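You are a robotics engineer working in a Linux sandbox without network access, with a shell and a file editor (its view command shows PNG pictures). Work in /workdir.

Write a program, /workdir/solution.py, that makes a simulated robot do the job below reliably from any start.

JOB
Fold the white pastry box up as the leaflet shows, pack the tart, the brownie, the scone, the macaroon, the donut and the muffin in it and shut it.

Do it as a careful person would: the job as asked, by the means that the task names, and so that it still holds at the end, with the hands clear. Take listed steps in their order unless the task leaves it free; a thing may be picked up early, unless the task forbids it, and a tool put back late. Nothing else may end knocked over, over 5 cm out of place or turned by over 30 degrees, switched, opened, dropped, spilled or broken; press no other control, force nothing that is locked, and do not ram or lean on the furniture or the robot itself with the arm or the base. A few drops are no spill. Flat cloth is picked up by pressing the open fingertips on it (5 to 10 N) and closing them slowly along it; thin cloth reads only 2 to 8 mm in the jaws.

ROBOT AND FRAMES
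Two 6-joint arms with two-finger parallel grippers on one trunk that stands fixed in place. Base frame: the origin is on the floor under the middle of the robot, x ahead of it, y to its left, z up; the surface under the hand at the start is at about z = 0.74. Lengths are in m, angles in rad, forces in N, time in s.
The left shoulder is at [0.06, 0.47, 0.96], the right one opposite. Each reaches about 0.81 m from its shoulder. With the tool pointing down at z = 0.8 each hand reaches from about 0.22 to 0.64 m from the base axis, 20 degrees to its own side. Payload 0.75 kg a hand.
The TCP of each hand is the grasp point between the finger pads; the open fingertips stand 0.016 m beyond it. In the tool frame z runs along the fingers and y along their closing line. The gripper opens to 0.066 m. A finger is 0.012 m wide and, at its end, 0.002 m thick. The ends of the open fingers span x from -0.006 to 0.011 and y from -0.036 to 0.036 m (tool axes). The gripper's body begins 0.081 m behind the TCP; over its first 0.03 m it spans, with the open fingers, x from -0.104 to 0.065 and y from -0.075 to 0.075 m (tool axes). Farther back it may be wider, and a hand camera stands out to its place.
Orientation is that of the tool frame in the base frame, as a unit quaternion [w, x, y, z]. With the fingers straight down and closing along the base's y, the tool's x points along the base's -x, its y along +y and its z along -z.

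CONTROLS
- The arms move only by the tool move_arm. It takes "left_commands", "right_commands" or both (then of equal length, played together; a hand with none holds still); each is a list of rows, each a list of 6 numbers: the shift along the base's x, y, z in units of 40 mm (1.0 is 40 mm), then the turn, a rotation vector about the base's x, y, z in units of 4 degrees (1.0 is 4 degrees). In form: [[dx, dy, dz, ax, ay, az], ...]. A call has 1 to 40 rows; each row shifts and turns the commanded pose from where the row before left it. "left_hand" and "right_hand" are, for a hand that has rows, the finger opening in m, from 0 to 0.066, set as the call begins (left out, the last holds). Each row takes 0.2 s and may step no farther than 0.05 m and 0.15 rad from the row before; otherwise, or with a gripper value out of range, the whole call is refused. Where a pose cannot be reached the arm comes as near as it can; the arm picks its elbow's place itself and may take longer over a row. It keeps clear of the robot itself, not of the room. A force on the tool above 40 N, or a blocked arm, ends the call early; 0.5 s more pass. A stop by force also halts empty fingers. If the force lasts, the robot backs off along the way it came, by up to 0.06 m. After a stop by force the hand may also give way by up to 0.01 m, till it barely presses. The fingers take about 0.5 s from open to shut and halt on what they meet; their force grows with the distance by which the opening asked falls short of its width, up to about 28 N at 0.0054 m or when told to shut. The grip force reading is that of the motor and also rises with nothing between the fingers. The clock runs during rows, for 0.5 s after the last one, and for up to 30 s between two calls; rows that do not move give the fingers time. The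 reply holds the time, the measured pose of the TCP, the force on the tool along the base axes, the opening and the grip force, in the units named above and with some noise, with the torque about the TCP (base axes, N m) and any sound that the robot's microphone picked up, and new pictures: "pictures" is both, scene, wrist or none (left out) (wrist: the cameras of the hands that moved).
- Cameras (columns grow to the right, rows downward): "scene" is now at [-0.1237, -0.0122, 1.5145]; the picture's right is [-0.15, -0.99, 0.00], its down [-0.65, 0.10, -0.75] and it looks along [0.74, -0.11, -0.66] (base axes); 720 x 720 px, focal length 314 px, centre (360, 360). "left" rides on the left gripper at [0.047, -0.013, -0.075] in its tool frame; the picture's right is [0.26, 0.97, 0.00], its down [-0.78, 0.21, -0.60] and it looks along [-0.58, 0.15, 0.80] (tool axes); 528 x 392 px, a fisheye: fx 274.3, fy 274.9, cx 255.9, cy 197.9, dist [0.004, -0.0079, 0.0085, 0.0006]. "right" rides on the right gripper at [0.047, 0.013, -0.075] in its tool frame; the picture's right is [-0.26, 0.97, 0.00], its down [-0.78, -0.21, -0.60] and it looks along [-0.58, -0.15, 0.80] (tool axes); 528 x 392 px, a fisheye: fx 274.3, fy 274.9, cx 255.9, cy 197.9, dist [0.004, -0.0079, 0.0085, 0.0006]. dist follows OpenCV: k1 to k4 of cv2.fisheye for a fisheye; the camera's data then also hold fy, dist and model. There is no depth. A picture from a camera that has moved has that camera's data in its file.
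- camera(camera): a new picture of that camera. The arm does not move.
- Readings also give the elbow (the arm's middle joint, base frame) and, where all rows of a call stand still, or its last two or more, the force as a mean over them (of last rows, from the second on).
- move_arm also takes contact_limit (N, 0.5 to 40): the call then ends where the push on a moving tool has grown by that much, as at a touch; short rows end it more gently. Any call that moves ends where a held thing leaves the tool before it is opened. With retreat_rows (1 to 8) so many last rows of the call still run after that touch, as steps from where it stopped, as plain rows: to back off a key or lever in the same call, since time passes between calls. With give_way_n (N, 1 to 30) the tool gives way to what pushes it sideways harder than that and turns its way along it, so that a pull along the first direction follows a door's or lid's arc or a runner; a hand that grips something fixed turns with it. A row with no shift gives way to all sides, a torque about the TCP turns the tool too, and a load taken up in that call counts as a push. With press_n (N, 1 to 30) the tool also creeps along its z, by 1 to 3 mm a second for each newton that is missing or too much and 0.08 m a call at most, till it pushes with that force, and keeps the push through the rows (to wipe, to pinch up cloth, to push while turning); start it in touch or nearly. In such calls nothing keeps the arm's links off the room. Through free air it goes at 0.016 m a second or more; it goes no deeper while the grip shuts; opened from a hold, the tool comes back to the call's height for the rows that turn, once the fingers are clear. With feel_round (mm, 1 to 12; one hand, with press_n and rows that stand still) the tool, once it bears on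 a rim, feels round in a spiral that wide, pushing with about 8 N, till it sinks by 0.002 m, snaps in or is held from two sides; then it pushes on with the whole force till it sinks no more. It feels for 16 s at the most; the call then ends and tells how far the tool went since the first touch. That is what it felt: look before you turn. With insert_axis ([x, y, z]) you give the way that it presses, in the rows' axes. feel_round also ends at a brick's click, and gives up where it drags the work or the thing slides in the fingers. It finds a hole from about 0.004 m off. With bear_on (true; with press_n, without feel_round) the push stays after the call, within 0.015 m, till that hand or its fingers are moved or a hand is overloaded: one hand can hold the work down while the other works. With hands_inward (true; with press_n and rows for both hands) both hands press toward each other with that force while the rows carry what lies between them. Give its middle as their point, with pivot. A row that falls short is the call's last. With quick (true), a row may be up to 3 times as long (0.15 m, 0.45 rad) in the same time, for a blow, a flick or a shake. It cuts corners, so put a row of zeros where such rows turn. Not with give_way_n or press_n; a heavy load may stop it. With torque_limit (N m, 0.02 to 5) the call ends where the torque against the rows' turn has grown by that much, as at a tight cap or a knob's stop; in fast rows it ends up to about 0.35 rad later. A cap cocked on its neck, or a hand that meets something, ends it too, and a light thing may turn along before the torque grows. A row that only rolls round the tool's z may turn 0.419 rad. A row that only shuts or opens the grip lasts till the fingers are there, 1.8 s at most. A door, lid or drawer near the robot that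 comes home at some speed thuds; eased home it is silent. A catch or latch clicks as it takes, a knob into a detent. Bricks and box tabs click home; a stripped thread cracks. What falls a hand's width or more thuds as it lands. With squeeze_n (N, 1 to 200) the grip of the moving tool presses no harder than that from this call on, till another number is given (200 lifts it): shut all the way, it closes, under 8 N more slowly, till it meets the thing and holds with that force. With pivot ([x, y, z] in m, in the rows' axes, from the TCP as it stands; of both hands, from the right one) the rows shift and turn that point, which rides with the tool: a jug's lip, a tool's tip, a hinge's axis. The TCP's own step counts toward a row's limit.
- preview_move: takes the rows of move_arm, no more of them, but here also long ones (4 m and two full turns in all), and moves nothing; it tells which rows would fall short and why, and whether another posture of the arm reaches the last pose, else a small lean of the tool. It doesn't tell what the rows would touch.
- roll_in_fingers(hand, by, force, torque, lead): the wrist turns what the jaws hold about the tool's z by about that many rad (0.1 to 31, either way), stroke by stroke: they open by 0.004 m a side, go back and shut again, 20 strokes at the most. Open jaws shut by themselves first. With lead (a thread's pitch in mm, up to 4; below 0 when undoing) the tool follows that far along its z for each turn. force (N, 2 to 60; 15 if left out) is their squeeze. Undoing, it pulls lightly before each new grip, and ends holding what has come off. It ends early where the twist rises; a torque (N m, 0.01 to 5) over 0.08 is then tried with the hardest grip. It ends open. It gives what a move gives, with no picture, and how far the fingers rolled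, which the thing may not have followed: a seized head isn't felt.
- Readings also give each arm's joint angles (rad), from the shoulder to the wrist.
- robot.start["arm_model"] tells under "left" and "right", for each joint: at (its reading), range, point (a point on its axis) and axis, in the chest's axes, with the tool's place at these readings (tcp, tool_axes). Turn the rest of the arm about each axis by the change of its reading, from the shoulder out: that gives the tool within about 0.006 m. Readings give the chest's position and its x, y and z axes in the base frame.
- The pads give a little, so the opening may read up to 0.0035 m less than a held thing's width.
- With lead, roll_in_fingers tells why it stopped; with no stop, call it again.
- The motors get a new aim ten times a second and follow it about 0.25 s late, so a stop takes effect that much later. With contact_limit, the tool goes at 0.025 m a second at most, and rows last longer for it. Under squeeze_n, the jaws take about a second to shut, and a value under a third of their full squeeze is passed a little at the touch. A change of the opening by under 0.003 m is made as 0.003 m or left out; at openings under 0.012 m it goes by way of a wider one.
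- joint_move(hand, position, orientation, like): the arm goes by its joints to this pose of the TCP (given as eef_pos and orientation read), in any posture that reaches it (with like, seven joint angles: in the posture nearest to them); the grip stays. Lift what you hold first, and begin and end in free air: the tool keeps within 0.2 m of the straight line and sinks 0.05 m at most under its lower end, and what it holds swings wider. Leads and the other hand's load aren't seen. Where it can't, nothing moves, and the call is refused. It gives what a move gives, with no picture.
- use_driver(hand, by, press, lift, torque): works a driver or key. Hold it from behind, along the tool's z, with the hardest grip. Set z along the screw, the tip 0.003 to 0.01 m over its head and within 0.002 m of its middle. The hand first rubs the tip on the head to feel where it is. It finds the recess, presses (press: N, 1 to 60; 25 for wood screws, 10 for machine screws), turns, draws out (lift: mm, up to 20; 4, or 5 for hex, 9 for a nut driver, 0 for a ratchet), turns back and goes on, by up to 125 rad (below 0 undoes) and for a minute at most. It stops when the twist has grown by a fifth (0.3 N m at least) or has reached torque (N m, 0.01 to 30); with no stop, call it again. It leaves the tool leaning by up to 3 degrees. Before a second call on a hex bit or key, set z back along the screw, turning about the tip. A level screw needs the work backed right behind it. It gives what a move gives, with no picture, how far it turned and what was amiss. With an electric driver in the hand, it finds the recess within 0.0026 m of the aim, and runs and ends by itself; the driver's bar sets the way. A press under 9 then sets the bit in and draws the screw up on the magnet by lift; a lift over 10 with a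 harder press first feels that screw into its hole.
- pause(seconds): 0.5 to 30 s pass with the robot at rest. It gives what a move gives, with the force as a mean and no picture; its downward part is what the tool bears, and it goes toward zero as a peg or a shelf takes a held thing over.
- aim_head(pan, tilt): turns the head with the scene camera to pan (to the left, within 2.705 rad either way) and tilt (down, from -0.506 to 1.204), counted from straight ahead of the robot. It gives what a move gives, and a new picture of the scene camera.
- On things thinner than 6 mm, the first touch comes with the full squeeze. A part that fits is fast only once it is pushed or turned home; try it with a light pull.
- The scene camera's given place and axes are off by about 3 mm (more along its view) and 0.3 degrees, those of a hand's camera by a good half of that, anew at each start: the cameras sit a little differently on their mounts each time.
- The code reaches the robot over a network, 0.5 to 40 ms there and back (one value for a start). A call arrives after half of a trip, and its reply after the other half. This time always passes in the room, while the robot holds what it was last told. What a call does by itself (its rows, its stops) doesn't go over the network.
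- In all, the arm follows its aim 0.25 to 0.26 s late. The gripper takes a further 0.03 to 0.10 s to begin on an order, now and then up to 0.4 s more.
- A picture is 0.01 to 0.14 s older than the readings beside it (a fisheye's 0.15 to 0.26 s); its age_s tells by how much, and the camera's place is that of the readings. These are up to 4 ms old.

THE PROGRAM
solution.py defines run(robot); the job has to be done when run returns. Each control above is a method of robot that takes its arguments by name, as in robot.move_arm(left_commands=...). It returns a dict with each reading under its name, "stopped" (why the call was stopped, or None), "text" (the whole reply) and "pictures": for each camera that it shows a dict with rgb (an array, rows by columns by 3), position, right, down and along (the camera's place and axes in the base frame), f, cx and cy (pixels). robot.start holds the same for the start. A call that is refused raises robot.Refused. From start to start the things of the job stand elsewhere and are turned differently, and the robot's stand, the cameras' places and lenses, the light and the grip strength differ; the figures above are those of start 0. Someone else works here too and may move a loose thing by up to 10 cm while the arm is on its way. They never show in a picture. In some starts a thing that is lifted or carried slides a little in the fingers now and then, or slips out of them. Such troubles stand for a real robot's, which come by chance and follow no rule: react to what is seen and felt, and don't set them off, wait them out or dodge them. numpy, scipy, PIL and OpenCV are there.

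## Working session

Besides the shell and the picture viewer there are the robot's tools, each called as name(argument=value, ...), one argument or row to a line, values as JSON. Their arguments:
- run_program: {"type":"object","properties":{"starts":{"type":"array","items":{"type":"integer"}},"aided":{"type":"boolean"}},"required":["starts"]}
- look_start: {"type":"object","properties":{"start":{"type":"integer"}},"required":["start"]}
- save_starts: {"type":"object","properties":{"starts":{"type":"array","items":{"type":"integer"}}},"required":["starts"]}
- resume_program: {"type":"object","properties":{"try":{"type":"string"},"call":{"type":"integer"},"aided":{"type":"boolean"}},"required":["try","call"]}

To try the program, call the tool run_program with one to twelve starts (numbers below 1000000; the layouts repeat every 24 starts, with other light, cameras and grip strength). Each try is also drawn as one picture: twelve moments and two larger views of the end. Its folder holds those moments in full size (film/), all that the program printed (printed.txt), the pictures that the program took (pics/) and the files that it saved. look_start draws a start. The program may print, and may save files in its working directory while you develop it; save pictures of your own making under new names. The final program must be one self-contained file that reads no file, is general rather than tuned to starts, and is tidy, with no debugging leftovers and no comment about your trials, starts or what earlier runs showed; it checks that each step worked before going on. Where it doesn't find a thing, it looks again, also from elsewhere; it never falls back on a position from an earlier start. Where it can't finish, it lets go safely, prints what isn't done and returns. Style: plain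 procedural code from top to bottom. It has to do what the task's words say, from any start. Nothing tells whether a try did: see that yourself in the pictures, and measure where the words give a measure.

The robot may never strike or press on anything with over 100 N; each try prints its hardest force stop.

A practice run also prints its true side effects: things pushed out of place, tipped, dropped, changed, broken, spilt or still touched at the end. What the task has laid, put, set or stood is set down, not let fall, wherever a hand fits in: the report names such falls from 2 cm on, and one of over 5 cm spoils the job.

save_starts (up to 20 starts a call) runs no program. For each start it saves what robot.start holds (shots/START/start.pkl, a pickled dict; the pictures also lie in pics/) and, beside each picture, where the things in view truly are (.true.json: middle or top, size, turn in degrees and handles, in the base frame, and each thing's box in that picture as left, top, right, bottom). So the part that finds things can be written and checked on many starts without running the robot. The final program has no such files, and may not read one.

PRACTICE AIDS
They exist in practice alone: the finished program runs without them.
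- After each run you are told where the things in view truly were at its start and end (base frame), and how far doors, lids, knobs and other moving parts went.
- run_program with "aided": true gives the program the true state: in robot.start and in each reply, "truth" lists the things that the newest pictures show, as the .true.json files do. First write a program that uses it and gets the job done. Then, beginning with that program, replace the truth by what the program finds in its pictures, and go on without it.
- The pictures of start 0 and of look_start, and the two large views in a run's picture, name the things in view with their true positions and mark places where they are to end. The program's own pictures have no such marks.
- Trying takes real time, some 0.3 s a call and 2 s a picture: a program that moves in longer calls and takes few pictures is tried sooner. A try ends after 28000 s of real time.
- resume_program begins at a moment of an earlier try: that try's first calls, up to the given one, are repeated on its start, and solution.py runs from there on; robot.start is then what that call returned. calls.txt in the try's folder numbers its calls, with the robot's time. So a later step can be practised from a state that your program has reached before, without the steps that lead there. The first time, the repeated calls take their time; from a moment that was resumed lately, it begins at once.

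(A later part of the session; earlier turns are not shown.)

```bash
cd /workdir; cat dev/p1_core.py dev/p2_model.py
```

```text
"""Fold the white pastry box, pack the six pastries and shut the lid."""
import cv2
import numpy as np
from scipy.ndimage import map_coordinates
from scipy.optimize import least_squares
from scipy.spatial.transform import Rotation

HANDS = ('left', 'right')
TABLE = 0.74
CARD = 0.0015
UP = np.array([0.0, 0.0, 1.0])

state = {}


class GiveUp(Exception):
    """A step cannot be finished; the text says which."""


# ---------------------------------------------------------------- geometry

def turn(axis, degrees):
    axis = np.asarray(axis, float)
    return Rotation.from_rotvec(axis / np.linalg.norm(axis) * np.radians(degrees)).as_matrix()


def about_z(a):
    c, s = np.cos(a), np.sin(a)
    return np.array([[c, -s, 0.0], [s, c, 0.0], [0.0, 0.0, 1.0]])


def about_y(a):
    c, s = np.cos(a), np.sin(a)
    return np.array([[c, 0.0, s], [0.0, 1.0, 0.0], [-s, 0.0, c]])


def rotvec(matrix):
    return Rotation.from_matrix(matrix).as_rotvec()


def from_rotvec(vector):
    return Rotation.from_rotvec(vector).as_matrix()


def unit(v):
    v = np.asarray(v, float)
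    return v / np.maximum(np.linalg.norm(v, axis=-1, keepdims=True), 1e-12)


def wrap(angle):
    return (angle + np.pi) % (2 * np.pi) - np.pi


# ---------------------------------------------------------------- arm kinematics

SHOULDER = {'left': np.array([0.06, 0.47, 0.96]), 'right': np.array([0.06, -0.47, 0.96])}
JOINT_SIGN = {'left': np.array([-1, 1, 1, -1, 1, -1]), 'right': np.ones(6)}
UPPER_ARM, ELBOW_BEND, FOREARM, WRIST_TO_TCP = 0.30594, 0.1974, 0.3, 0.1998
JOINT_LOW = np.array([-3.0, -1.78, 0.2, -3.0, -1.8, -3.0])
JOINT_HIGH = np.array([3.0, 1.17, 3.05, 3.0, 2.15, 3.0])


def chain(hand, q):
    """Tool position and axes, and a point on and the direction of each joint's axis."""
    waist = about_z(q[0])
    shoulder = SHOULDER[hand]
    elbow = shoulder + UPPER_ARM * (waist @ about_y(q[1] + ELBOW_BEND))[:, 2]
    forearm = waist @ about_y(q[1] + q[2])
    wrist = elbow + FOREARM * forearm[:, 2]
    rolled = forearm @ about_z(q[3])
    tool = rolled @ about_y(q[4]) @ about_z(q[5])
    points = np.array([shoulder, shoulder, elbow, wrist, wrist, wrist])
    axes = np.array([waist[:, 2], waist[:, 1], waist[:, 1], forearm[:, 2], rolled[:, 1], tool[:, 2]])
    return wrist + WRIST_TO_TCP * tool[:, 2], tool, points, axes


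def forward(hand, q):
    return chain(hand, q)[:2]


def jacobian(hand, q):
    tcp, _, points, axes = chain(hand, q)
    return np.vstack([np.cross(axes, tcp - points).T, axes.T])


def inverse(hand, tcp, tool, near=None):
    """Joint angles for a pose; the wrist is bent the way that lies nearest to `near`."""
    w = tcp - WRIST_TO_TCP * tool[:, 2] - SHOULDER[hand]
    d = min(np.linalg.norm(w), UPPER_ARM + FOREARM - 1e-5)
    lean = np.arctan2(np.hypot(w[0], w[1]), w[2])
    a = np.arccos((UPPER_ARM ** 2 + d * d - FOREARM ** 2) / (2 * UPPER_ARM * d))
    b = np.arccos((FOREARM ** 2 + d * d - UPPER_ARM ** 2) / (2 * FOREARM * d))
    waist, shoulder = np.arctan2(w[1], w[0]), lean - a - ELBOW_BEND
    m = (about_z(waist) @ about_y(lean + b)).T @ tool
    q = np.array([waist, shoulder, lean + b - shoulder, np.arctan2(m[1, 2], m[0, 2]),
                  np.arccos(np.clip(m[2, 2], -1, 1)), np.arctan2(m[2, 1], -m[2, 0])])
    if near is None:
        return q
    options = [near + wrap(x - near) for x in (q, q + [0, 0, 0, np.pi, -2 * q[4], np.pi])]
    return min(options, key=lambda x: np.abs(x - near).sum())


def gravity_torque(hand, q):
    _, tool, points, axes = chain(hand, q)
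    shoulder, elbow, wrist = points[0], points[2], points[3]
    weights = ((7.8, 0.4 * shoulder + 0.6 * elbow, 2), (2.9, 0.6 * elbow + 0.4 * wrist, 3),
               (4.9, 0.15 * elbow + 0.85 * wrist, 4), (7.8, wrist + 0.1 * tool[:, 2], 6))
    torque = np.zeros(6)
    for weight, centre, joints in weights:
        arm = centre - points[:joints]
        torque[:joints] += weight * (arm[:, 0] * axes[:joints, 1] - arm[:, 1] * axes[:joints, 0])
    return torque


def read_joints(reply, hand):
    w, x, y, z = reply[hand + '_orientation']
    near = np.array(reply[hand + '_joint angles'])[[0, 1, 3, 4, 5, 6]] * JOINT_SIGN[hand]
    return inverse(hand, np.array(reply[hand + '_eef_pos']), Rotation.from_quat([x, y, z, w]).as_matrix(), near)


# ---------------------------------------------------------------- cameras

def make_view(reply, camera):
    picture = reply['pictures'][camera]
    view = {'camera': camera, 'rgb': picture['rgb'].astype(np.float32),
            'focal': np.array([picture['f'], picture.get('fy', picture['f'])]),
            'centre': np.array([picture['cx'], picture['cy']]),
            'dist': picture.get('dist'),
            'pos': np.array(picture['position']),
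            'axes': np.array([picture['right'], picture['down'], picture['along']]),
            'joints': {hand: read_joints(reply, hand) for hand in HANDS},
            'opening': {hand: reply[hand + '_grip_width'] for hand in HANDS}}
    view['given'] = (view['pos'], view['axes'])
    return view


def to_pixels(view, points):
    c = (np.asarray(points) - view['pos']) @ view['axes'].T
    if view['dist'] is None:
        return view['centre'] + view['focal'] * c[..., :2] / np.maximum(c[..., 2:], 1e-3)
    r = np.maximum(np.hypot(c[..., 0], c[..., 1]), 1e-9)
    t = np.minimum(np.arctan2(r, c[..., 2]), 1.6)
    k = view['dist']
    bent = t * (1 + t ** 2 * (k[0] + t ** 2 * (k[1] + t ** 2 * (k[2] + t ** 2 * k[3]))))
    return view['centre'] + view['focal'] * c[..., :2] * (bent / r)[..., None]


def to_rays(view, pixels):
    n = (np.asarray(pixels, float) - view['centre']) / view['focal']
    if view['dist'] is None:
        return unit(np.concatenate([n, np.ones_like(n[..., :1])], -1)) @ view['axes']
    bent = np.maximum(np.linalg.norm(n, axis=-1, keepdims=True), 1e-9)
    k, t = view['dist'], bent
    for _ in range(6):
        t = bent / (1 + t ** 2 * (k[0] + t ** 2 * (k[1] + t ** 2 * (k[2] + t ** 2 * k[3]))))
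    return np.concatenate([n / bent * np.sin(t), np.cos(t)], -1) @ view['axes']


def on_level(view, pixels, z):
    rays = to_rays(view, pixels)
    return view['pos'] + rays * (z - view['pos'][2]) / np.minimum(rays[..., 2:], -1e-3)


def sample(image, pixels, order=1):
    return map_coordinates(image, [pixels[..., 1], pixels[..., 0]], order=order)


def picture_normals(view, points, along, outward):
    """Pixels of edge points, and unit normals of the edges in the picture that point outward."""
    pixels = to_pixels(view, points)
    normals = unit(to_pixels(view, points + 0.0005 * along) - pixels)[:, ::-1] * [1, -1]
    side = ((to_pixels(view, points + 0.0005 * outward) - pixels) * normals).sum(1)
    return pixels, normals * np.where(side < 0, -1, 1)[:, None]


def peak(scores, offsets):
    """Place and height of the highest score of each row, and whether it lies inside the row."""
    best = scores.argmax(1)
    k = np.clip(best, 1, scores.shape[1] - 2)
    rows = np.arange(len(k))
    before, here, after = scores[rows, k - 1], scores[rows, k], scores[rows, k + 1]
    bend = np.minimum(before - 2 * here + after, -1e-6)
    return offsets[k] + np.clip(0.5 * (before - after) / bend, -1, 1) * (offsets[1] - offsets[0]), here, best == k

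# ---------------------------------------------------------------- the box
# Box frame: origin in the middle of the floor, +y toward the lid, z up from the table.
# A panel: parent, a point on its crease, the way it reaches from there, its outline when flat.

SIDE_X, EAR_Y, END_Y, WALL = 0.101, 0.102, 0.1045, 0.052
LID_X, LID_START, LID_END = 0.0975, 0.1565, 0.3585


def rectangle(half_width, y0, y1):
    return [(-half_width, y0), (half_width, y0), (half_width, y1), (-half_width, y1)]


def build_panels():
    panels = {
        'floor': (None, (0, 0), (0, 1), rectangle(SIDE_X, -END_Y, END_Y)),
        'front': ('floor', (0, -END_Y), (0, -1), rectangle(0.1015, -END_Y, -0.1565)),
        'top': ('front', (0, -0.1565), (0, -1), rectangle(0.0995, -0.1565, -0.1612)),
        'inner': ('top', (0, -0.1612), (0, -1), rectangle(0.099, -0.1612, -0.2105)),
        'back': ('floor', (0, END_Y), (0, 1), rectangle(0.1015, END_Y, LID_START)),
        'lid': ('back', (0, LID_START), (0, 1), rectangle(LID_X, LID_START, LID_END)),
        'flap': ('lid', (0, LID_END), (0, 1), [(-0.095, LID_END), (0.095, LID_END), (0.081, 0.4025), (-0.081, 0.4025)]),
    }
    for s, tag in ((-1, '-'), (1, '+')):
        shapes = {
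            'side': ('floor', (SIDE_X, 0), (1, 0), [(SIDE_X, -EAR_Y), (0.153, -EAR_Y), (0.153, EAR_Y), (SIDE_X, EAR_Y)]),
            'front ear': ('side' + tag, (0.127, -EAR_Y), (0, -1),
                          [(0.103, -EAR_Y), (0.153, -EAR_Y), (0.153, -0.14), (0.142, -0.16), (0.103, -0.16)]),
            'back ear': ('side' + tag, (0.127, EAR_Y), (0, 1),
                         [(0.103, EAR_Y), (0.153, EAR_Y), (0.153, 0.138), (0.142, 0.1585), (0.103, 0.1585)]),
            'wing': ('lid', (LID_X, 0.258), (1, 0),
                     [(LID_X, 0.162), (LID_X, 0.353), (0.1405, 0.337), (0.1405, 0.21), (0.125, 0.182), (0.11, 0.167)]),
        }
        for name, (parent, crease, reach, outline) in shapes.items():
            panels[name + tag] = (parent, (s * crease[0], crease[1]), (s * reach[0], reach[1]),
                                  [(s * x, y) for x, y in outline])
    return panels


PANELS = build_panels()
HINGES = [name for name in PANELS if name != 'floor']


def inside_outline(outline, points):
    """Whether flat points lie in a convex outline."""
    a = np.array(outline)
    edge = np.roll(a, -1, 0) - a
    rel = points[..., None, :] - a
    cross = edge[:, 0] * rel[..., 1] - edge[:, 1] * rel[..., 0]
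    return (cross >= 0).all(-1) | (cross <= 0).all(-1)


def build_marks(spacing=0.006):
    """Points along the panels' outlines: panel, place, direction, outward normal, and the panel
    that lies beyond the point on the flat blank, if there is one."""
    marks = []
    for name, (parent, crease, reach, outline) in PANELS.items():
        corners = np.array(outline)
        for a, b in zip(corners, np.roll(corners, -1, 0)):
            length = np.linalg.norm(b - a)
            along = (b - a) / length
            normal = np.array([along[1], -along[0]])
            normal *= np.sign(normal @ (a - corners.mean(0)))
            for d in np.arange(0.004, length - 0.003, spacing):
                p = a + along * d
                beyond = [n for n in PANELS if n != name and inside_outline(PANELS[n][3], p + normal * 0.004)]
                marks.append((name, p, along, normal, beyond[0] if beyond else ''))
    return {key: np.array([m[i] for m in marks]) for i, key in enumerate(('panel', 'at', 'along', 'out', 'beyond'))}


MARKS = build_marks()


def panel_frames(box, angles):
    """Rotation and shift of each panel, from the flat blank to the base frame."""
    frames = {'floor': (about_z(box[2]), np.array([box[0], box[1], TABLE + CARD / 2]))}
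    for name, angle in zip(HINGES, angles):
        parent, crease, reach, _ = PANELS[name]
        axis, pivot = np.array([reach[1], -reach[0], 0.0]), np.array([crease[0], crease[1], 0.0])
        k = np.array([[0, 0, axis[1]], [0, 0, -axis[0]], [-axis[1], axis[0], 0.0]])
        fold = np.eye(3) + np.sin(angle) * k + (1 - np.cos(angle)) * k @ k
        rotation, shift = frames[parent]
        frames[name] = (rotation @ fold, shift + rotation @ (pivot - fold @ pivot))
    return frames


def place_marks(frames, chosen, key='at'):
    placed = np.zeros((len(chosen), 3))
    names = MARKS['panel'][chosen]
    for name in set(names):
        rotation, shift = frames[name]
        mine = names == name
        placed[mine] = MARKS[key][chosen[mine]] @ rotation[:, :2].T + (shift if key == 'at' else 0)
    return placed


# ---------------------------------------------------------------- what is known, and how well
# One vector holds the arms' joint offsets and camera tilts, the scene camera's error,
# the box's pose, its crease angles, and the chance error of the picture at hand.

ARM = {'left': np.arange(0, 14), 'right': np.arange(14, 28)}
SCENE, BOX, CHANCE = np.arange(28, 34), np.arange(34, 37), np.arange(37, 43)
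CREASE = {name: 43 + i for i, name in enumerate(HINGES)}
CREASES = np.array(list(CREASE.values()))


def start_estimate():
    spread = np.full(43 + len(HINGES), 0.002)
    for hand in HANDS:
        spread[ARM[hand]] = [0.02, 0.015, 0.015, 0.05, 0.05, 0.05] + [0.004] * 3 + [0.0015] * 3 + [0.001, 0.002]
    spread[SCENE] = [0.004] * 3 + [0.006] * 3
    state['x'], state['cov'] = np.zeros(len(spread)), np.diag(spread ** 2)


def loosen(indices, spread):
    state['cov'][indices, indices] += np.square(spread)


def reset(indices, value, spread):
    state['x'][indices] = value
    state['cov'][indices, :] = 0
    state['cov'][:, indices] = 0
    state['cov'][indices, indices] = np.square(spread)


def joint_error(hand, q, x):
    error = x[ARM[hand]][:6].copy()
    error[1:3] += x[ARM[hand]][12:14] * (gravity_torque(hand, q)[1:3] - [6.0, 3.5])
    return error


def true_pose(hand, q, x=None):
    x = state['x'] if x is None else x
    tcp, tool = forward(hand, q + joint_error(hand, q, x))
    return tcp + x[ARM[hand]][9:12], tool


def joints_for(hand, tcp, tool, near):
    x = state['x']
    q = inverse(hand, tcp - x[ARM[hand]][9:12], tool, near)
    return q - joint_error(hand, q, x)


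def place_camera(view, x):
    """Put the view's camera where the estimate x has it."""
    camera = view['camera']
    if camera == 'scene':
        pos, axes = view['given'][0] + x[SCENE[:3]], view['given'][1] @ from_rotvec(x[SCENE[3:]]).T
    else:
        tcp, tool = true_pose(camera, view['joints'][camera], x)
        mount_pos, mount_axes = state['mount'][camera]
        pos, axes = tcp + tool @ mount_pos, mount_axes @ from_rotvec(x[ARM[camera]][6:9]).T @ tool.T
    view['pos'], view['axes'] = pos + x[CHANCE[:3]], axes @ from_rotvec(x[CHANCE[3:]]).T


def finger_edges(opening):
    """Points on the outline of the two fingertips in the tool frame, with direction and outward side."""
    points, along, outward = [], [], []
    for s in (1, -1):
        near, far = np.array([0.0093, s * (opening / 2 - 0.0002), 0.016]), np.array([-0.0009, s * (opening / 2 - 0.0002), 0.016])
        edges = ((near, far, (0, 0, 1), 0.25, 0.75), (near, near + [0.0046, s * 0.0181, -0.03], (1, s, 0), 0.1, 0.7),
                 (far, far + [-0.0106, s * 0.0028, -0.03], (-1, -s, 0), 0.1, 0.7))
        for a, b, side, first, last in edges:
            for t in np.linspace(first, last, 9):
                points.append(a + t * (b - a))
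                along.append(unit(b - a))
                outward.append(side)
    return np.array(points), np.array(along), np.array(outward, float)


def find_mount(view):
    """The hand camera's pose in the tool frame, from where it sees its own open fingertips."""
    hand = view['camera']
    tcp, tool = forward(hand, view['joints'][hand])
    nominal = tool.T @ (view['given'][0] - tcp)
    local = dict(view, pos=nominal, axes=view['given'][1] @ tool)
    grey = cv2.GaussianBlur(np.sqrt(view['rgb'].mean(2)), (0, 0), 0.7)
    points, along, outward = finger_edges(view['opening'][hand])
    shift = np.zeros(3)
    for reach in (14, 9, 5, 3, 2):
        local['pos'] = nominal + shift
        pixels, normals = picture_normals(local, points, along, outward)
        offsets = np.arange(-reach, reach + 0.1, 0.5)
        line = pixels[:, None] + offsets[:, None] * normals[:, None]
        offset, height, good = peak(sample(grey, line + normals[:, None]) - sample(grey, line - normals[:, None]), offsets)
        good &= height > 1
        seen = pixels + offset[:, None] * normals

        def misfit(s):
            local['pos'] = nominal + s
            return np.r_[((to_pixels(local, points) - seen) * normals).sum(1)[good], s / 0.004]

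        shift = least_squares(misfit, shift, loss='cauchy', f_scale=max(0.5, reach / 5), x_scale=0.001).x
    return nominal + shift, local['axes']


def prepare(view):
    """Filtered pictures: card against wood, plain brightness, and where no dark thing is near."""
    if 'card' not in view:
        logs = np.log(view['rgb'] + 8)
        blur = 0.6 if view['camera'] == 'scene' else 0.9
        grey = view['rgb'].mean(2)
        view['card'] = cv2.GaussianBlur(view['rgb'][..., 2] - 0.6 * view['rgb'][..., 0], (0, 0), blur)
        view['grey'] = cv2.GaussianBlur(logs.mean(2), (0, 0), blur)
        view['level'] = np.percentile(grey, 90)
        view['card'] *= 200 / view['level']
        light = (cv2.GaussianBlur(grey, (0, 0), 1) > 0.4 * view['level']).astype(np.uint8)
        view['clear'] = cv2.erode(light, np.ones((3, 3) if view['camera'] == 'scene' else (7, 7)),
                                  borderType=cv2.BORDER_CONSTANT, borderValue=0)
    return view


def hidden_by_box(view, frames, points, margin=0.004):
    """Whether a panel lies between the camera and each point."""
    hidden = np.zeros(len(points), bool)
    back = view['pos'] - points
    length = np.linalg.norm(back, axis=1)
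    for name, (rotation, shift) in frames.items():
        start, way = (points - shift) @ rotation, back @ rotation
        t = -start[:, 2] / np.where(np.abs(way[:, 2]) < 1e-9, 1e-9, way[:, 2])
        hidden |= (t * length > margin) & (t < 1) & inside_outline(PANELS[name][3], start[:, :2] + t[:, None] * way[:, :2])
    return hidden


def measure_marks(view, x, reach):
    """Look for the box's edges and creases within `reach` pixels of where x puts them."""
    place_camera(view, x)
    frames = panel_frames(x[BOX], x[CREASES])
    everything = np.arange(len(MARKS['panel']))
    points = place_marks(frames, everything)
    along, out = place_marks(frames, everything, 'along'), place_marks(frames, everything, 'out')
    pixels, normals = picture_normals(view, points, along, out)
    rays = unit(points - view['pos'])
    usable = (rays @ view['axes'][2] > 0.3) & ~hidden_by_box(view, frames, points)
    past = points + 3 * rays * 0.1 + 0.008 * (out - rays * (out * rays).sum(1, keepdims=True))
    over_card = hidden_by_box(view, frames, past, 0.0)
    child = np.array([n != '' and PANELS[n][0] == p for p, n in zip(MARKS['panel'], MARKS['beyond'])])
    bend = np.array([abs(x[CREASE[n]]) if c else 9.0 for c, n in zip(child, MARKS['beyond'])])
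    valley = child & (bend < 0.1) & ~np.isin(MARKS['beyond'], ('top', 'inner', 'front'))
    outline = ~over_card
    offsets = np.arange(-reach, reach + 0.1, 0.5)
    line = pixels[:, None] + offsets[:, None] * normals[:, None]
    n = normals[:, None]
    step = sample(view['card'], line - n) - sample(view['card'], line + n)
    width = np.clip(0.005 * view['focal'][0] / np.linalg.norm(points - view['pos'], axis=1), 2, 8)[:, None, None]
    dip = np.minimum(sample(view['grey'], line - width * n), sample(view['grey'], line + width * n)) - sample(view['grey'], line)
    scores = np.where(outline[:, None], step / 8, dip / 0.012) * sample(view['clear'], line, 0)
    offset, height, good = peak(scores, offsets)
    wanted = usable & (sample(view['clear'], pixels, 0) > 0) & (outline | (valley & (reach <= 5)))
    chosen = np.flatnonzero(wanted & good & (height > 1))
    seen = (pixels + offset[:, None] * normals)[chosen]
    return chosen, seen, normals[chosen], np.where(outline, 1.0, 2.0)[chosen], wanted


def fit_view(view, reaches=(8, 5, 3, 2), first=None):
    """Refine the estimate with one picture. Returns which marks were wanted and which were met."""
    prepare(view)
    scene = view['camera'] == 'scene'
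    reset(CHANCE, 0, [0.0005] * 3 + [0.001] * 3 if scene else [0.0006] * 3 + [0.002] * 3)
    prior, information = state['x'].copy(), np.linalg.inv(state['cov'])
    x = prior.copy() if first is None else first.copy()
    free = [i for i in CREASES if state['cov'][i, i] > 0.01 ** 2]
    active = np.r_[SCENE if scene else ARM[view['camera']], BOX, CHANCE, free].astype(int)
    for reach in reaches:
        chosen, seen, normals, noise, wanted = measure_marks(view, x, reach)

        def misfit(y):
            place_camera(view, y)
            pixels = to_pixels(view, place_marks(panel_frames(y[BOX], y[CREASES]), chosen))
            return ((pixels - seen) * normals).sum(1) / noise

        residual = misfit(x)
        slope = np.zeros((len(chosen), len(x)))
        for i in active:
            y = x.copy()
            y[i] += 1e-5
            slope[:, i] = (misfit(y) - residual) / 1e-5
        change = np.zeros(len(x))
        for scale in (max(0.7, reach / 2), max(0.7, reach / 3), max(0.6, reach / 5), max(0.5, reach / 6)):
            weight = 1 / (1 + ((residual + slope @ change) / scale) ** 2) / 2.0 ** 2
            total = information + slope.T @ (slope * weight[:, None])
            change = np.linalg.solve(total, information @ (prior - x) - slope.T @ (weight * residual))
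        x = x + change
    met = np.zeros(len(wanted), bool)
    met[chosen[np.abs(misfit(x)) < 1.2]] = True
    place_camera(view, x)
    view['fit'] = (x, np.linalg.inv(total))
    view['wanted'], view['met'] = wanted, met
    return met.sum(), met.sum() / max(wanted.sum(), 1)


def accept(view):
    state['x'], state['cov'] = view['fit'][0].copy(), view['fit'][1].copy()
    state['x'][CHANCE] = 0


def edge_field(view, blur):
    """Gradient of the card picture, blurred, with strong edges capped and dark things left out."""
    card = prepare(view)['card']
    gradient = np.stack([cv2.Sobel(card, cv2.CV_32F, 1, 0), cv2.Sobel(card, cv2.CV_32F, 0, 1)], -1) / 8
    size = np.linalg.norm(gradient, axis=-1, keepdims=True)
    gradient *= view['clear'][..., None] * np.clip(size - 2, 0, 6) / np.maximum(size, 1e-6) / 6
    return cv2.GaussianBlur(gradient, (0, 0), blur)


def rough_aim(view):
    """Turn a hand camera's view until the blank's outline meets the picture's edges."""
    x = state['x'].copy()
    x[CHANCE] = 0
    place_camera(view, x)
    frames = panel_frames(x[BOX], x[CREASES])
    rim = np.flatnonzero(MARKS['beyond'] == '')
    points = place_marks(frames, rim)
    _, normals = picture_normals(view, points, place_marks(frames, rim, 'along'), place_marks(frames, rim, 'out'))
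    field = edge_field(view, 3.5)
    steps = np.radians(np.arange(-9, 9.1, 1.2))
    turns = np.stack(np.meshgrid(steps, steps, steps[1::2]), -1).reshape(-1, 3) @ view['axes']
    pixels = to_pixels(view, view['pos'] + np.einsum('kji,nj->kni', from_rotvec(turns), points - view['pos']))
    score = -(sample(field[..., 0], pixels, 0) * normals[:, 0] + sample(field[..., 1], pixels, 0) * normals[:, 1]).sum(1)
    x[CHANCE[3:]] = turns[score.argmax()]
    return x


def find_blank(view):
    """Search the whole table for the flat blank's outline; returns its pose and the match's score."""
    cell, low = 0.005, np.array([-0.35, -0.9])
    grid = np.stack(np.meshgrid(np.arange(300), np.arange(400), indexing='ij'), -1) * cell + low
    points = np.dstack([grid, np.full(grid.shape[:2], TABLE)])
    pixels = to_pixels(view, points)
    ahead = (points - view['pos']) @ view['axes'][2] > 0.05
    prepare(view)
    field = edge_field({'card': sample(view['card'], pixels), 'clear': sample(view['clear'], pixels, 0) * ahead}, 1.0)
    rim = MARKS['beyond'] == ''
    best = (-np.inf, None)
    for yaw in np.radians(np.arange(-180, 180, 2.0)):
        rotation = about_z(yaw)[:2, :2]
        cells, normals = np.round(MARKS['at'][rim] @ rotation.T / cell).astype(int), MARKS['out'][rim] @ rotation.T
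        score = np.zeros((120, 220), np.float32)
        for (i, j), (nx, ny) in zip(cells[::2] + 90, normals[::2].astype(np.float32)):
            window = field[i:i + 120, j:j + 220]
            score -= window[..., 1] * nx + window[..., 0] * ny
        i, j = np.unravel_index(score.argmax(), score.shape)
        if score[i, j] > best[0]:
            best = (score[i, j], np.r_[grid[i + 90, j + 90], yaw])
    return best[1], best[0]
```

```bash
cd /workdir; cat dev/p3_move.py dev/p4_plan.py
```

```text
# ---------------------------------------------------------------- moving the arms
# The joints sag and stick. Each command is therefore led by the sag, and by the friction band
# in the direction of travel; both are trimmed from what free moves really did.

SAG = np.array([0.0, 0.0038, 0.0017, 0.0, 0.02, 0.0])
BAND_FIXED = np.array([0.0025, 0.004, 0.007, 0.0025, 0.0025, 0.0025])
BAND_PER_LOAD = np.array([0.0, 0.002, 0.0, 0.0, 0.0, 0.0])
STIFFNESS = np.array([150.0, 265.0, 230.0, 50.0, 130.0, 20.0])
TIP = np.array([0.004, 0.0, 0.016])
OPEN = 0.066


def start_arms(robot):
    reply = robot.start
    state['robot'], state['reply'], state['arm'] = robot, reply, {}
    for hand in HANDS:
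        q = read_joints(reply, hand)
        aim = forward(hand, q - 0.4 * SAG * gravity_torque(hand, q))
        state['arm'][hand] = {'q': q, 'aim': aim, 'goal': forward(hand, q), 'opening': OPEN, 'push': np.zeros(6),
                              'trim': np.zeros((6, 2)), 'doubt': np.tile(np.diag([0.008 ** 2, 0.002 ** 2]), (6, 1, 1))}
        state['arm'][hand]['doubt'][1, 1, 1] = 0.004 ** 2


def pose_now(hand):
    return true_pose(hand, state['arm'][hand]['q'])


def tip_now(hand, point=TIP):
    tcp, tool = pose_now(hand)
    return tcp + tool @ point


def tool_axes(heading, toward=None, lean=0.0):
    """Fingers down with the camera facing `heading` (rad), then tipped by `lean` degrees toward a direction."""
    tool = about_z(heading) @ np.diag([-1.0, 1.0, -1.0])
    return tool if not lean else turn(np.cross(toward, UP), lean) @ tool


def tip_pose(place, tool, point=TIP):
    """The pose that puts a point of the tool at a place."""
    return np.asarray(place) - tool @ point, tool


def fill_in(start, poses, step, degrees):
    rows = []
    for tcp, tool in poses:
        swing = rotvec(tool @ start[1].T)
        tip0, tip1 = start[0] + start[1] @ TIP, tcp + tool @ TIP
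        n = max(1, int(np.ceil(max(np.linalg.norm(tip1 - tip0) / step, np.degrees(np.linalg.norm(swing)) / degrees) - 1e-6)))
        for k in range(1, n + 1):
            rows.append(tip_pose(tip0 + (tip1 - tip0) * k / n, from_rotvec(swing * k / n) @ start[1]))
        start = (tcp, tool)
    return rows


def pressing(force, point=TIP, way=-UP):
    """A push of so many newtons along a direction, given at a point of the tool."""
    return np.r_[force * np.asarray(way, float), point]


def push_torque(hand, q, push):
    lever = forward(hand, q)[1] @ push[3:]
    return jacobian(hand, q).T @ np.r_[push[:3], np.cross(lever, push[:3])]


def sag_and_band(hand, q, torque=0.0):
    load, trim = gravity_torque(hand, q), state['arm'][hand]['trim']
    band = BAND_FIXED + BAND_PER_LOAD * np.abs(load - torque) + trim[:, 1]
    return trim[:, 0] - SAG * load + torque / STIFFNESS, np.maximum(band, 0.001)


def plan_rows(hand, poses, push):
    """Rows that make the arm pass through the poses while its push changes to `push`;
    and for each row its joints, travel sides and aim."""
    arm = state['arm'][hand]
    q, aim = arm['q'], arm['aim']
    lead, band = sag_and_band(hand, q, push_torque(hand, q, arm['push']))
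    side = np.clip((inverse(hand, *aim, q) - q - lead) / band, -1, 1)
    plan = []
    for k, (tcp, tool) in enumerate(poses):
        wanted = joints_for(hand, tcp, tool, q)
        side = np.clip(side + (wanted - q) / (0.004 if push[:3].any() else 0.0015), -1, 1)
        q = wanted
        share = min(1.0, (k + 1) / min(3, len(poses)))
        lead, band = sag_and_band(hand, q, share * push_torque(hand, q, push) + (1 - share) * push_torque(hand, q, arm['push']))
        target = forward(hand, q + lead + side * band)
        shift, swing = target[0] - aim[0], rotvec(target[1] @ aim[1].T)
        scale = min(1.0, 0.048 / max(np.linalg.norm(shift), 1e-9), 0.145 / max(np.linalg.norm(swing), 1e-9))
        row = np.round(np.r_[shift / 0.04, np.degrees(swing) / 4] * scale, 3)
        aim = (aim[0] + row[:3] * 0.04, from_rotvec(np.radians(row[3:] * 4)) @ aim[1])
        plan.append((row.tolist(), q, side, aim))
    return plan


def learn_friction(hand, wanted, side):
    arm = state['arm'][hand]
    for j in np.flatnonzero(np.abs(side) > 0.9):
        h = np.array([1.0, side[j]])
        gain = arm['doubt'][j] @ h / (h @ arm['doubt'][j] @ h + 0.004 ** 2)
        arm['trim'][j] += gain * np.clip(wanted[j] - arm['q'][j], -0.03, 0.03)
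        arm['doubt'][j] -= np.outer(gain, h @ arm['doubt'][j])


def take_reply(reply):
    state['reply'] = reply
    state['sounds'] = state.get('sounds', '') + ' '.join(line for line in reply['text'].split('\n') if 'click' in line or 'thud' in line)
    for hand in HANDS:
        if hand + '_eef_pos' in reply:
            state['arm'][hand]['q'] = read_joints(reply, hand)
    return reply


def move(paths, grip=None, push=None, step=0.022, degrees=5.0, touching=(), wait=0, look=False, **options):
    """Take the hands in `paths` through their poses. `push` holds what hands press with, `touching`
    names others that may bear on something. Returns False if the robot stopped or fell short."""
    push = {hand: (push or {}).get(hand, np.zeros(6)) for hand in paths}
    poses = {hand: fill_in(state['arm'][hand]['goal'], path, step, degrees) for hand, path in paths.items()}
    count = max(len(p) for p in poses.values()) + wait + (1 if look else 0)
    plans = {hand: plan_rows(hand, p + p[-1:] * (count - len(p)), push[hand]) for hand, p in poses.items()}
    for hand, opening in (grip or {}).items():
        options[hand + '_hand'] = state['arm'][hand]['opening'] = opening
    for first in range(0, count, 40):
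        last = min(first + 40, count)
        rows = {hand + '_commands': [entry[0] for entry in plan[first:last]] for hand, plan in plans.items()}
        reply = take_reply(state['robot'].move_arm(pictures='wrist' if look and last == count else 'none', **rows, **options))
        short = 'out of reach' in reply['text'] or 'short by' in reply['text']
        for hand, plan in plans.items():
            arm = state['arm'][hand]
            arm['aim'], arm['goal'] = plan[last - 1][3], poses[hand][min(last, len(poses[hand])) - 1]
            arm['push'] = push[hand]
            arm['doubt'][:, 0, 0] += 0.0007 ** 2 + 0.003 ** 2 * min(1.0, np.abs(plan[last - 1][1] - plan[first][1])[:3].sum())
            if reply['stopped'] or short:
                arm['aim'], arm['goal'] = forward(hand, arm['q'] + sag_and_band(hand, arm['q'])[0]), pose_now(hand)
                arm['push'] = np.zeros(6)
                arm['doubt'][:, 0, 0] += 0.01 ** 2
            elif last == count and hand not in touching and not push[hand][:3].any():
                learn_friction(hand, *plan[-1][1:3])
        if reply['stopped'] or short:
            return False
    return True


def snapshot(camera):
    reply = dict(state['reply'], **state['robot'].camera(camera=camera))
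    return make_view(take_reply(reply), camera)


def box_point(x, y, z=0.0):
    """A place given in the box frame, z from the table."""
    box = state['x'][BOX]
    return about_z(box[2]) @ [x, y, z] + [box[0], box[1], TABLE]


def box_way(x, y, z=0.0):
    return about_z(state['x'][BOX[2]]) @ np.array([x, y, z], float)


def in_box(place):
    box = state['x'][BOX]
    return (np.asarray(place) - [box[0], box[1], TABLE]) @ about_z(box[2])


def box_heading(degrees):
    return state['x'][BOX[2]] + np.radians(degrees)


# ---------------------------------------------------------------- reach and clearance

PLATFORM_FRONT, PLATFORM_TOP = 0.172, 0.835
REST = {'left': (0.27, 0.43, 1.02), 'right': (0.27, -0.43, 1.02)}


def strain(hand, tcp, tool):
    """How near poses are to the arm's limits: 0 is easy, over 1 is not to be used."""
    w = tcp - WRIST_TO_TCP * tool[..., 2] - SHOULDER[hand]
    reach = np.linalg.norm(w, axis=-1)
    slope, crook = np.arctan2(np.hypot(w[..., 0], w[..., 1]), w[..., 2]), np.arccos(np.minimum(reach / 0.605, 1))
    pitch, shoulder = slope + crook, slope - crook - ELBOW_BEND
    waist = np.arctan2(w[..., 1], w[..., 0])
    across = np.stack([-np.sin(waist), np.cos(waist), 0 * waist], -1)
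    forearm = np.stack([np.sin(pitch) * np.cos(waist), np.sin(pitch) * np.sin(waist), np.cos(pitch)], -1)
    m = np.stack([np.cross(across, forearm), across, forearm], -2) @ tool
    roll, bend = np.arctan2(m[..., 1, 2], m[..., 0, 2]), np.arccos(np.clip(m[..., 2, 2], -1, 1))
    spin = np.arctan2(m[..., 2, 1], -m[..., 2, 0])
    terms = [(reach - 0.52) / 0.072, (0.24 - reach) / 0.08, (0.6 - bend) / 0.35, (bend - 1.75) / 0.3,
             (np.abs(roll) - 1.9) / 0.8, (np.abs(spin) - 2.2) / 0.65, (np.abs(waist) - 1.7) / 0.5, (shoulder - 0.93) / 0.2]
    return np.maximum(np.max(terms, 0), 0)


def hand_balls(opening):
    """Balls (x, y, z, radius) in the tool frame that cover the hand; the first six are the fingers' ends."""
    balls = [(x, s * (opening / 2 + y), z, r) for x, y, z, r in
             ((0.003, 0.003, 0.006, 0.007), (0.001, 0.007, -0.009, 0.012), (-0.001, 0.013, -0.03, 0.019),
              (-0.003, 0.016, -0.058, 0.027)) for s in (1, -1)]
    balls += [(0.0, y, -0.097, 0.025) for y in (-0.058, -0.029, 0.0, 0.029, 0.058)]
    balls += [(-0.05, 0.0, -0.115, 0.028), (-0.08, 0.0, -0.108, 0.031), (0.04, 0.0, -0.097, 0.026)]
    return np.array(balls + [(0.0, 0.0, z, 0.042) for z in (-0.135, -0.17, -0.205)])


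def placed_balls(tcp, tool, opening):
    balls = hand_balls(opening)
    return tcp[..., None, :] + balls[:, :3] @ np.swapaxes(tool, -1, -2), balls[:, 3]


def arm_balls(hand, pose, opening):
    centres, radii = placed_balls(*pose, opening)
    elbow, wrist = chain(hand, inverse(hand, *pose))[2][2:4]
    return np.vstack([centres, np.linspace(wrist, elbow, 6)]), np.r_[radii, np.full(6, 0.05)]


def gap_between(one, other):
    distance = np.linalg.norm(one[0][..., :, None, :] - other[0], axis=-1)
    return (distance - one[1][:, None] - other[1]).min((-1, -2))


def gap_to_room(balls):
    """Clearance of a hand's body from the table, and of all of it from the robot's platform."""
    centres, radii = balls
    table = (centres[..., 6:, 2] - radii[6:] - TABLE).min(-1)
    outside = np.maximum(centres[..., [0, 2]] - [PLATFORM_FRONT, PLATFORM_TOP], 0)
    return np.minimum(table, (np.linalg.norm(outside, axis=-1) - radii).min(-1))


def choose_tool(hand, tools, dislike, places, point=TIP, opening=OPEN, avoid=None):
    """The best of some tool orientations for taking a point of the tool through some places.
    Returns its trouble (over 1: not to be used) and its index."""
    tools = np.asarray(tools)[:, None]
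    tcp = np.asarray(places) - tools @ point
    balls = placed_balls(tcp, tools, opening)
    trouble = np.maximum(strain(hand, tcp, tools), (0.025 - gap_to_room(balls)) / 0.02)
    if avoid is not None:
        trouble = np.maximum(trouble, (0.035 - gap_between(balls, avoid)) / 0.027)
    trouble = trouble.max(1)
    best = int(np.argmin(trouble ** 2 + 5 * (trouble > 1) + dislike))
    return trouble[best], best


def raised(pose, height):
    """The pose lifted till the lowest part of the hand is at least `height` over the table."""
    centres, radii = placed_balls(*pose, OPEN)
    lowest = min((centres[:, 2] - radii).min(), (pose[0] + pose[1] @ TIP)[2])
    return pose[0] + UP * max(0.0, TABLE + height - lowest), pose[1]


def route(hand, pose, height):
    """Poses that lead up, across by the joints, and to just over the given pose."""
    start = raised(state['arm'][hand]['goal'], height)
    first, last = inverse(hand, *start, state['arm'][hand]['q']), inverse(hand, *raised(pose, height))
    count = int(np.abs(last - first).max() / 0.125) + 1
    steps = [first] + [first + (last - first) * k / count for k in range(1, count + 1)]
    poses = [raised(forward(hand, q), height) for q in steps]
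    return [raised(p, PLATFORM_TOP + 0.025 - TABLE) if gap_to_room(placed_balls(*p, OPEN)) < 0.01 else p for p in poses]


def other(hand):
    return HANDS[1 - HANDS.index(hand)]


def rest_pose(hand):
    return np.array(REST[hand]), tool_axes(0.0)


def travel(hand, pose, height=0.08, **options):
    """Take a hand through free air to a pose."""
    return move({hand: route(hand, pose, height) + [pose]}, step=0.04, degrees=8.0, **options)
```

```bash
cd /workdir; cat dev/p5_fold.py dev/dbg.py dev/e11.py; cat mke.sh st.sh last.sh wv.sh
```

```text
# ---------------------------------------------------------------- folding

PAD_EDGE = np.array([0.004, OPEN / 2, 0.016])


def plan_hold(hand, place, across=None):
    """Tool for pressing both open fingertips on a place."""
    away = place - SHOULDER[hand]
    bearing = np.arctan2(away[1], away[0])
    options = [(h, lean) for h in np.radians(np.arange(-40, 41, 20)) for lean in range(0, 51, 5)]
    tools = [tool_axes(bearing + h, about_z(bearing + h)[:, 0], lean) for h, lean in options]
    dislike = [0.3 * h ** 2 + ((lean - 38) / 40) ** 2 for h, lean in options]
    trouble, best = choose_tool(hand, tools, dislike, [place], np.array([0.009, 0, 0.016]))
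    return trouble, tools[best]


def lowest_corner(tool, y):
    """The corner of a fingertip that meets a level surface first."""
    slope = np.clip(-tool[2, 0] / 0.05, -1, 1)
    return np.array([0.004 + 0.005 * slope, y, 0.016])


def hold(hand, place, tool, force=18):
    point = lowest_corner(tool, 0.0)
    travel(hand, tip_pose(place + 0.012 * UP, tool, point), grip={hand: OPEN})
    move({hand: [tip_pose(place, tool, point)]}, push={hand: pressing(force, point)}, step=0.004, wait=1)


def lift_off(hand, height=0.03):
    tcp, tool = state['arm'][hand]['goal']
    move({hand: [(tcp + 0.004 * UP, tool)]}, step=0.002, touching=(hand,))
    move({hand: [(tcp + height * UP, tool)]})


def slide_box(hand, target, force=10):
    """Slide the box to a new pose under the fingertips that hold it."""
    start, (tcp, tool) = state['x'][BOX].copy(), state['arm'][hand]['goal']
    change = np.r_[target[:2] - start[:2], wrap(target[2] - start[2])]
    poses = []
    for share in np.linspace(0.1, 1, 10):
        swing = about_z(change[2] * share)
        poses.append((swing @ (tcp - [*start[:2], 0]) + [*(start[:2] + share * change[:2]), 0], swing @ tool))
    point, way = lowest_corner(tool, 0.0), unit(poses[-1][0] - tcp)
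    move({hand: poses}, push={hand: pressing(force, point, 0.3 * way - UP)}, step=0.01, degrees=3)
    state['x'][BOX] = start + change
    loosen(BOX, [0.004, 0.004, 0.03])


def plan_scoop(hand, places, inward, avoid):
    """Tool for pushing a flap's edge inward with the pad of one finger; and which finger."""
    along = np.cross(inward, UP)
    heading = np.arctan2(along[1], along[0])
    options = [(lean, side) for lean in (7, 11) for side in range(-35, 36, 5)]
    dislike = [((lean - 11) / 15) ** 2 + (side / 55) ** 2 for lean, side in options]
    best = []
    for finger in (1, -1):
        tools = [turn(inward, side) @ tool_axes(heading + (np.pi if finger > 0 else 0), inward, lean) for lean, side in options]
        trouble, k = choose_tool(hand, tools, dislike, places, PAD_EDGE * [1, finger, 1], avoid=avoid)
        best.append((trouble ** 2 + dislike[k], trouble, tools[k], finger, options[k]))
    return min(best, key=lambda b: b[0])[1:]


def shift_aim(hand, shifts, **options):
    """Plain rows: the command shifts by these vectors, with nothing added for sag or friction."""
    rows = [np.round(np.r_[np.asarray(shift) / 0.04, 0, 0, 0], 3).tolist() for shift in shifts]
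    arm = state['arm'][hand]
    reply = take_reply(state['robot'].move_arm(**{hand + '_commands': rows}, **options))
    arm['aim'], arm['goal'] = (arm['aim'][0] + np.sum(rows, 0)[:3] * 0.04, arm['aim'][1]), pose_now(hand)
    return reply


import pickle, time
np.set_printoptions(linewidth=200, precision=1, suppress=True)
LOG = []
def parts(r):
    out=[]
    for t in r.get('truth',[]):
        n=t['name'].replace('white pastry box','').strip().replace('left ','-').replace('right ','+').replace(' wall','').replace('lid ','')
        if 'now' in t and abs(t['now'])>0.5: out.append(f"{n}={t['now']:.0f}")
        elif n=='': out.append(f"BOX{t['centre']} {t['yaw']:.0f} t{t['tilt']}")
    return ' | '.join(out)
_take=take_reply
def take_reply(reply):
    _take(reply); state['calls']=state.get('calls',0)+1
    if reply.get('pictures'): LOG.append((state['calls'],state.get('tag',''),reply,state['x'].copy(),state['cov'].copy()))
    extra=[l for l in reply['text'].split('\n') if l and not l.startswith(('left_','right_','chest','head','time','left joints','right joints','stops so far','taken'))]
    if extra: print('  !!',state['calls'],[e[:150] for e in extra])
    return reply
def say(tag,hand,point=TIP):
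    a=state['arm'][hand]; p,R=pose_now(hand); g=a['goal']; r=state['reply']
    print(state['calls'],tag,hand[0],'tip',in_box(p+R@point)*1000,'err',(p+R@point-g[0]-g[1]@point)@about_z(state['x'][BOX[2]])*1000,np.degrees(rotvec(R@g[1].T)),'F',np.array(r[hand+'_ft_force']).round(),'w%.1f/%.0f'%(r[hand+'_grip_width']*1000,r[hand+'_finger_force']),parts(r) if r.get('pictures') else '')
def dump():
    pickle.dump((LOG,state['mount']),open('log.pkl','wb'))
def save_state():
    s={k:v for k,v in state.items() if k not in('robot','reply','views')}
    pickle.dump(s,open('state_%d.pkl'%state['calls'],'wb'))
def view_pose(hand,target,heading,lean,height):
    way=np.array([np.cos(heading),np.sin(heading),0]); tool=tool_axes(heading,way,lean)
    down=np.radians(26+lean)
    cam=np.array([target[0],target[1],TABLE+height])-way*height*np.tan(down)
    return cam-tool@state['mount'][hand][0],tool
def setup(robot):
    start_estimate(); start_arms(robot); state['calls']=0
    V={c:make_view(robot.start,c) for c in robot.start['pictures']}
    state['mount']={h:find_mount(V[h]) for h in HANDS}
    pose,sc=find_blank(V['scene']); reset(BOX,pose,[0.02,0.02,0.05])
    fit_view(V['scene'],(4,3,2,2)); accept(V['scene'])
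    fit_view(V['left'],(12,8,5,3,2),rough_aim(V['left'])); accept(V['left'])
    for h in HANDS: state['arm'][h]['goal']=pose_now(h)
    for hand,looks in (('left',((0,0.1,-60,-10,0.26),(0,-0.05,-100,15,0.2),(0,0.05,0,-20,0.2),(0.0,0.2,20,0,0.2))),('right',((0,-0.08,80,15,0.24),(0,-0.1,40,25,0.19),(0,-0.13,110,25,0.17)))):
        for k,(x,y,hd,lean,ht) in enumerate(looks):
            move({hand:[view_pose(hand,box_point(x,y),np.radians(hd),lean,ht)]},look=True)
            v=make_view(state['reply'],hand)
            f=fit_view(v,(12,8,5,3,2),rough_aim(v) if k==0 else None); accept(v); say('cal %d %.2f'%f,hand)
        print(hand,state['x'][ARM[hand]]*1000,state['x'][BOX]*1000,state['arm'][hand]['trim'].T.ravel()*1000)
CALLS=[]
class Spy:
    def __init__(s,robot): s.r=robot; s.start=robot.start
    def __getattr__(s,name):
        f=getattr(s.r,name)
        def g(**k):
            r=f(**k); CALLS.append((name,k,{a:b for a,b in r.items() if a!='pictures'})); return r
        return g
def dump_calls():
    pickle.dump(CALLS,open('calls.pkl','wb'))
def heights(h):
    p,R=pose_now(h); w=state['reply'][h+'_grip_width']
    return np.array([in_box(p+R@[x,s*w/2,0.016])[2] for s in (1,-1) for x in (-0.001,0.009)])*1000
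TRUE_NAMES={'left side':'side-','right side':'side+','left front ear':'front ear-','right front ear':'front ear+','left back ear':'back ear-','right back ear':'back ear+','front wall':'front','wall top':'top','inner wall':'inner','back wall':'back','lid':'lid','left lid wing':'wing-','right lid wing':'wing+','lid flap':'flap'}
def true_box(r):
    T={t['name'].replace('white pastry box','').strip():t for t in r.get('truth',[])}
    if '' not in T: return None
    b=np.r_[T['']['centre'][:2],np.radians(T['']['yaw'])]
    return b
def follow_truth():
    r=state['reply']; b=true_box(r)
    if b is None: return
    if 'bias' not in state: state['bias']=state['x'][BOX]-b
    state['x'][BOX]=b+state['bias']
    for t in r['truth']:
        n=TRUE_NAMES.get(t['name'].replace('white pastry box','').strip())
        if n: state['x'][CREASE[n]]=np.radians(t['now'])
def load_state(robot,blob):
    import base64
    state.update(pickle.loads(base64.b64decode(blob))); state['robot']=robot; state['reply']=robot.start
def peek(tag=''):
    v=snapshot('scene'); print(state['calls'],tag,parts(state['reply'])); follow_truth(); return v
def trial(hand,crease,inward,width,name,finger,side,sq,bias,press,rows):
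    at=lambda out,z: crease-inward*out+UP*z
    along=np.cross(inward,UP); heading=np.arctan2(along[1],along[0])
    T=lambda a: turn(inward,side)@tool_axes(heading+(np.pi if finger>0 else 0),inward,-a)
    level=-np.degrees((0.0021+bias/1000)/0.064/np.cos(np.radians(side)))
    inner=lambda w: lowest_corner(T(0),-finger*w/2)
    P=lambda x,z,a,w: tip_pose(at(x,z),T(a),inner(w))
    W=lambda: state['reply'][hand+'_grip_width']
    def ang():
        t=[t['now'] for t in state['reply'].get('truth',[]) if t['name'].endswith(name)]
        return t[0] if t else -1
    def rep(t):
        p=tip_now(hand,inner(-W()))-crease; i=tip_now(hand,inner(W()))-crease
        return '%s(%.1f,%.1f/%.1f w%.0f f%.0f)'%(t,(-p@inward-width)*1000,p[2]*1000,i[2]*1000,W()*1000,state['reply'][hand+'_finger_force'])
    out=[]
    x0=width+0.005-OPEN
    travel(hand,P(x0,0.009,level,OPEN),height=0.008,grip={hand:OPEN},squeeze_n=200)
    move({hand:[P(x0,0.0015,level,OPEN)]},push={hand:pressing(press,inner(0))},step=0.003,wait=1); out.append(rep('d'))
    shift_aim(hand,np.zeros((8,3)),squeeze_n=sq,**{hand+'_hand':0.045}); out.append(rep('i'))
    w=W(); x=-(tip_now(hand,inner(w))-crease)@inward
    move({hand:[P(x,0.0015,8,w)]},degrees=10.2/rows,push={hand:pressing(press,inner(w))},look=True); out.append(rep('r'))
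    print(name[-4:],side,'sq',sq,'b',bias,'p',press,'n',rows,' '.join(out),'A=%.1f'%ang())
    move({hand:[P(x,0.007,8,w)]},touching=[hand],wait=1)
    move({hand:[P(width+0.012-OPEN,0.012,0,OPEN),P(width-0.012-OPEN,0.014,-6,OPEN)]},step=0.008,grip={hand:OPEN},squeeze_n=200)
    move({hand:[P(width-0.012-OPEN,0.008,-6,OPEN)]},push={hand:pressing(8,inner(-OPEN))},step=0.005)
    move({hand:[P(width-0.012-OPEN,0.02,-6,OPEN)]},step=0.005,look=True); follow_truth()
def run(robot):
    load_state(robot,BLOB); peek(); lift_off('right'); travel('right',rest_pose('right')); peek()
    for side,sq,bias,press,rows in ((0,5,0.5,16,2),(0,8,0.5,16,2),(0,13,0.5,16,2),(0,8,1.5,20,2),(0,8,0.5,16,5),(0,8,-0.5,16,2),(15,8,0.5,16,2),(0,8,0.5,10,2),(25,8,0.5,16,2)):
        trial('left',box_point(SIDE_X,0.03),box_way(-1,0),WALL,'right side',-1,side,sq,bias,press,rows)
        trial('left',box_point(LID_X,0.27),box_way(-1,0),0.043,'right lid wing',-1,side,sq,bias,press,rows)
    print(' '*3500)
#!/bin/bash
./mk.sh p1_core.py p2_model.py p3_move.py p4_plan.py p5_fold.py dbg.py state.py "$@"
#!/bin/bash
# st.sh run_dir call -> dev/state.py
python - "$1" "$2" <<'P'
import sys,base64,glob
f=glob.glob(f'/workdir/runs/{sys.argv[1]}*/state_{sys.argv[2]}.pkl')[0]
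open('/workdir/dev/state.py','w').write('BLOB=%r\n'%base64.b64encode(open(f,'rb').read()).decode())
print(f)
P
#!/bin/bash
# usage: last.sh [first line] [last line] [width]
d=$(ls -d /workdir/runs/* | tail -1); grep -v '^\.\?$' $d/printed.txt | sed -n "${1:-1},${2:-400}p" | sed "s/BOX\[/B[/; s/, 0.741\]/]/" | grep -v "^ *$" | cut -c1-${3:-170}
#!/bin/bash
# wv.sh run cols scale names...
d=$(ls -d /workdir/runs/$1* | head -1); c=$2; s=$3; shift 3
python - "$d" "$c" "$s" "$@" <<'P'
import sys,glob
sys.path.insert(0,'/workdir')
from montage import mont
d=sys.argv[1]
fs=[f for n in sys.argv[4:] for f in sorted(glob.glob(f'{d}/pics/{n}*.png'))]
mont(fs,'/workdir/pics/m.png',int(sys.argv[2]),scale=float(sys.argv[3]))
P
```

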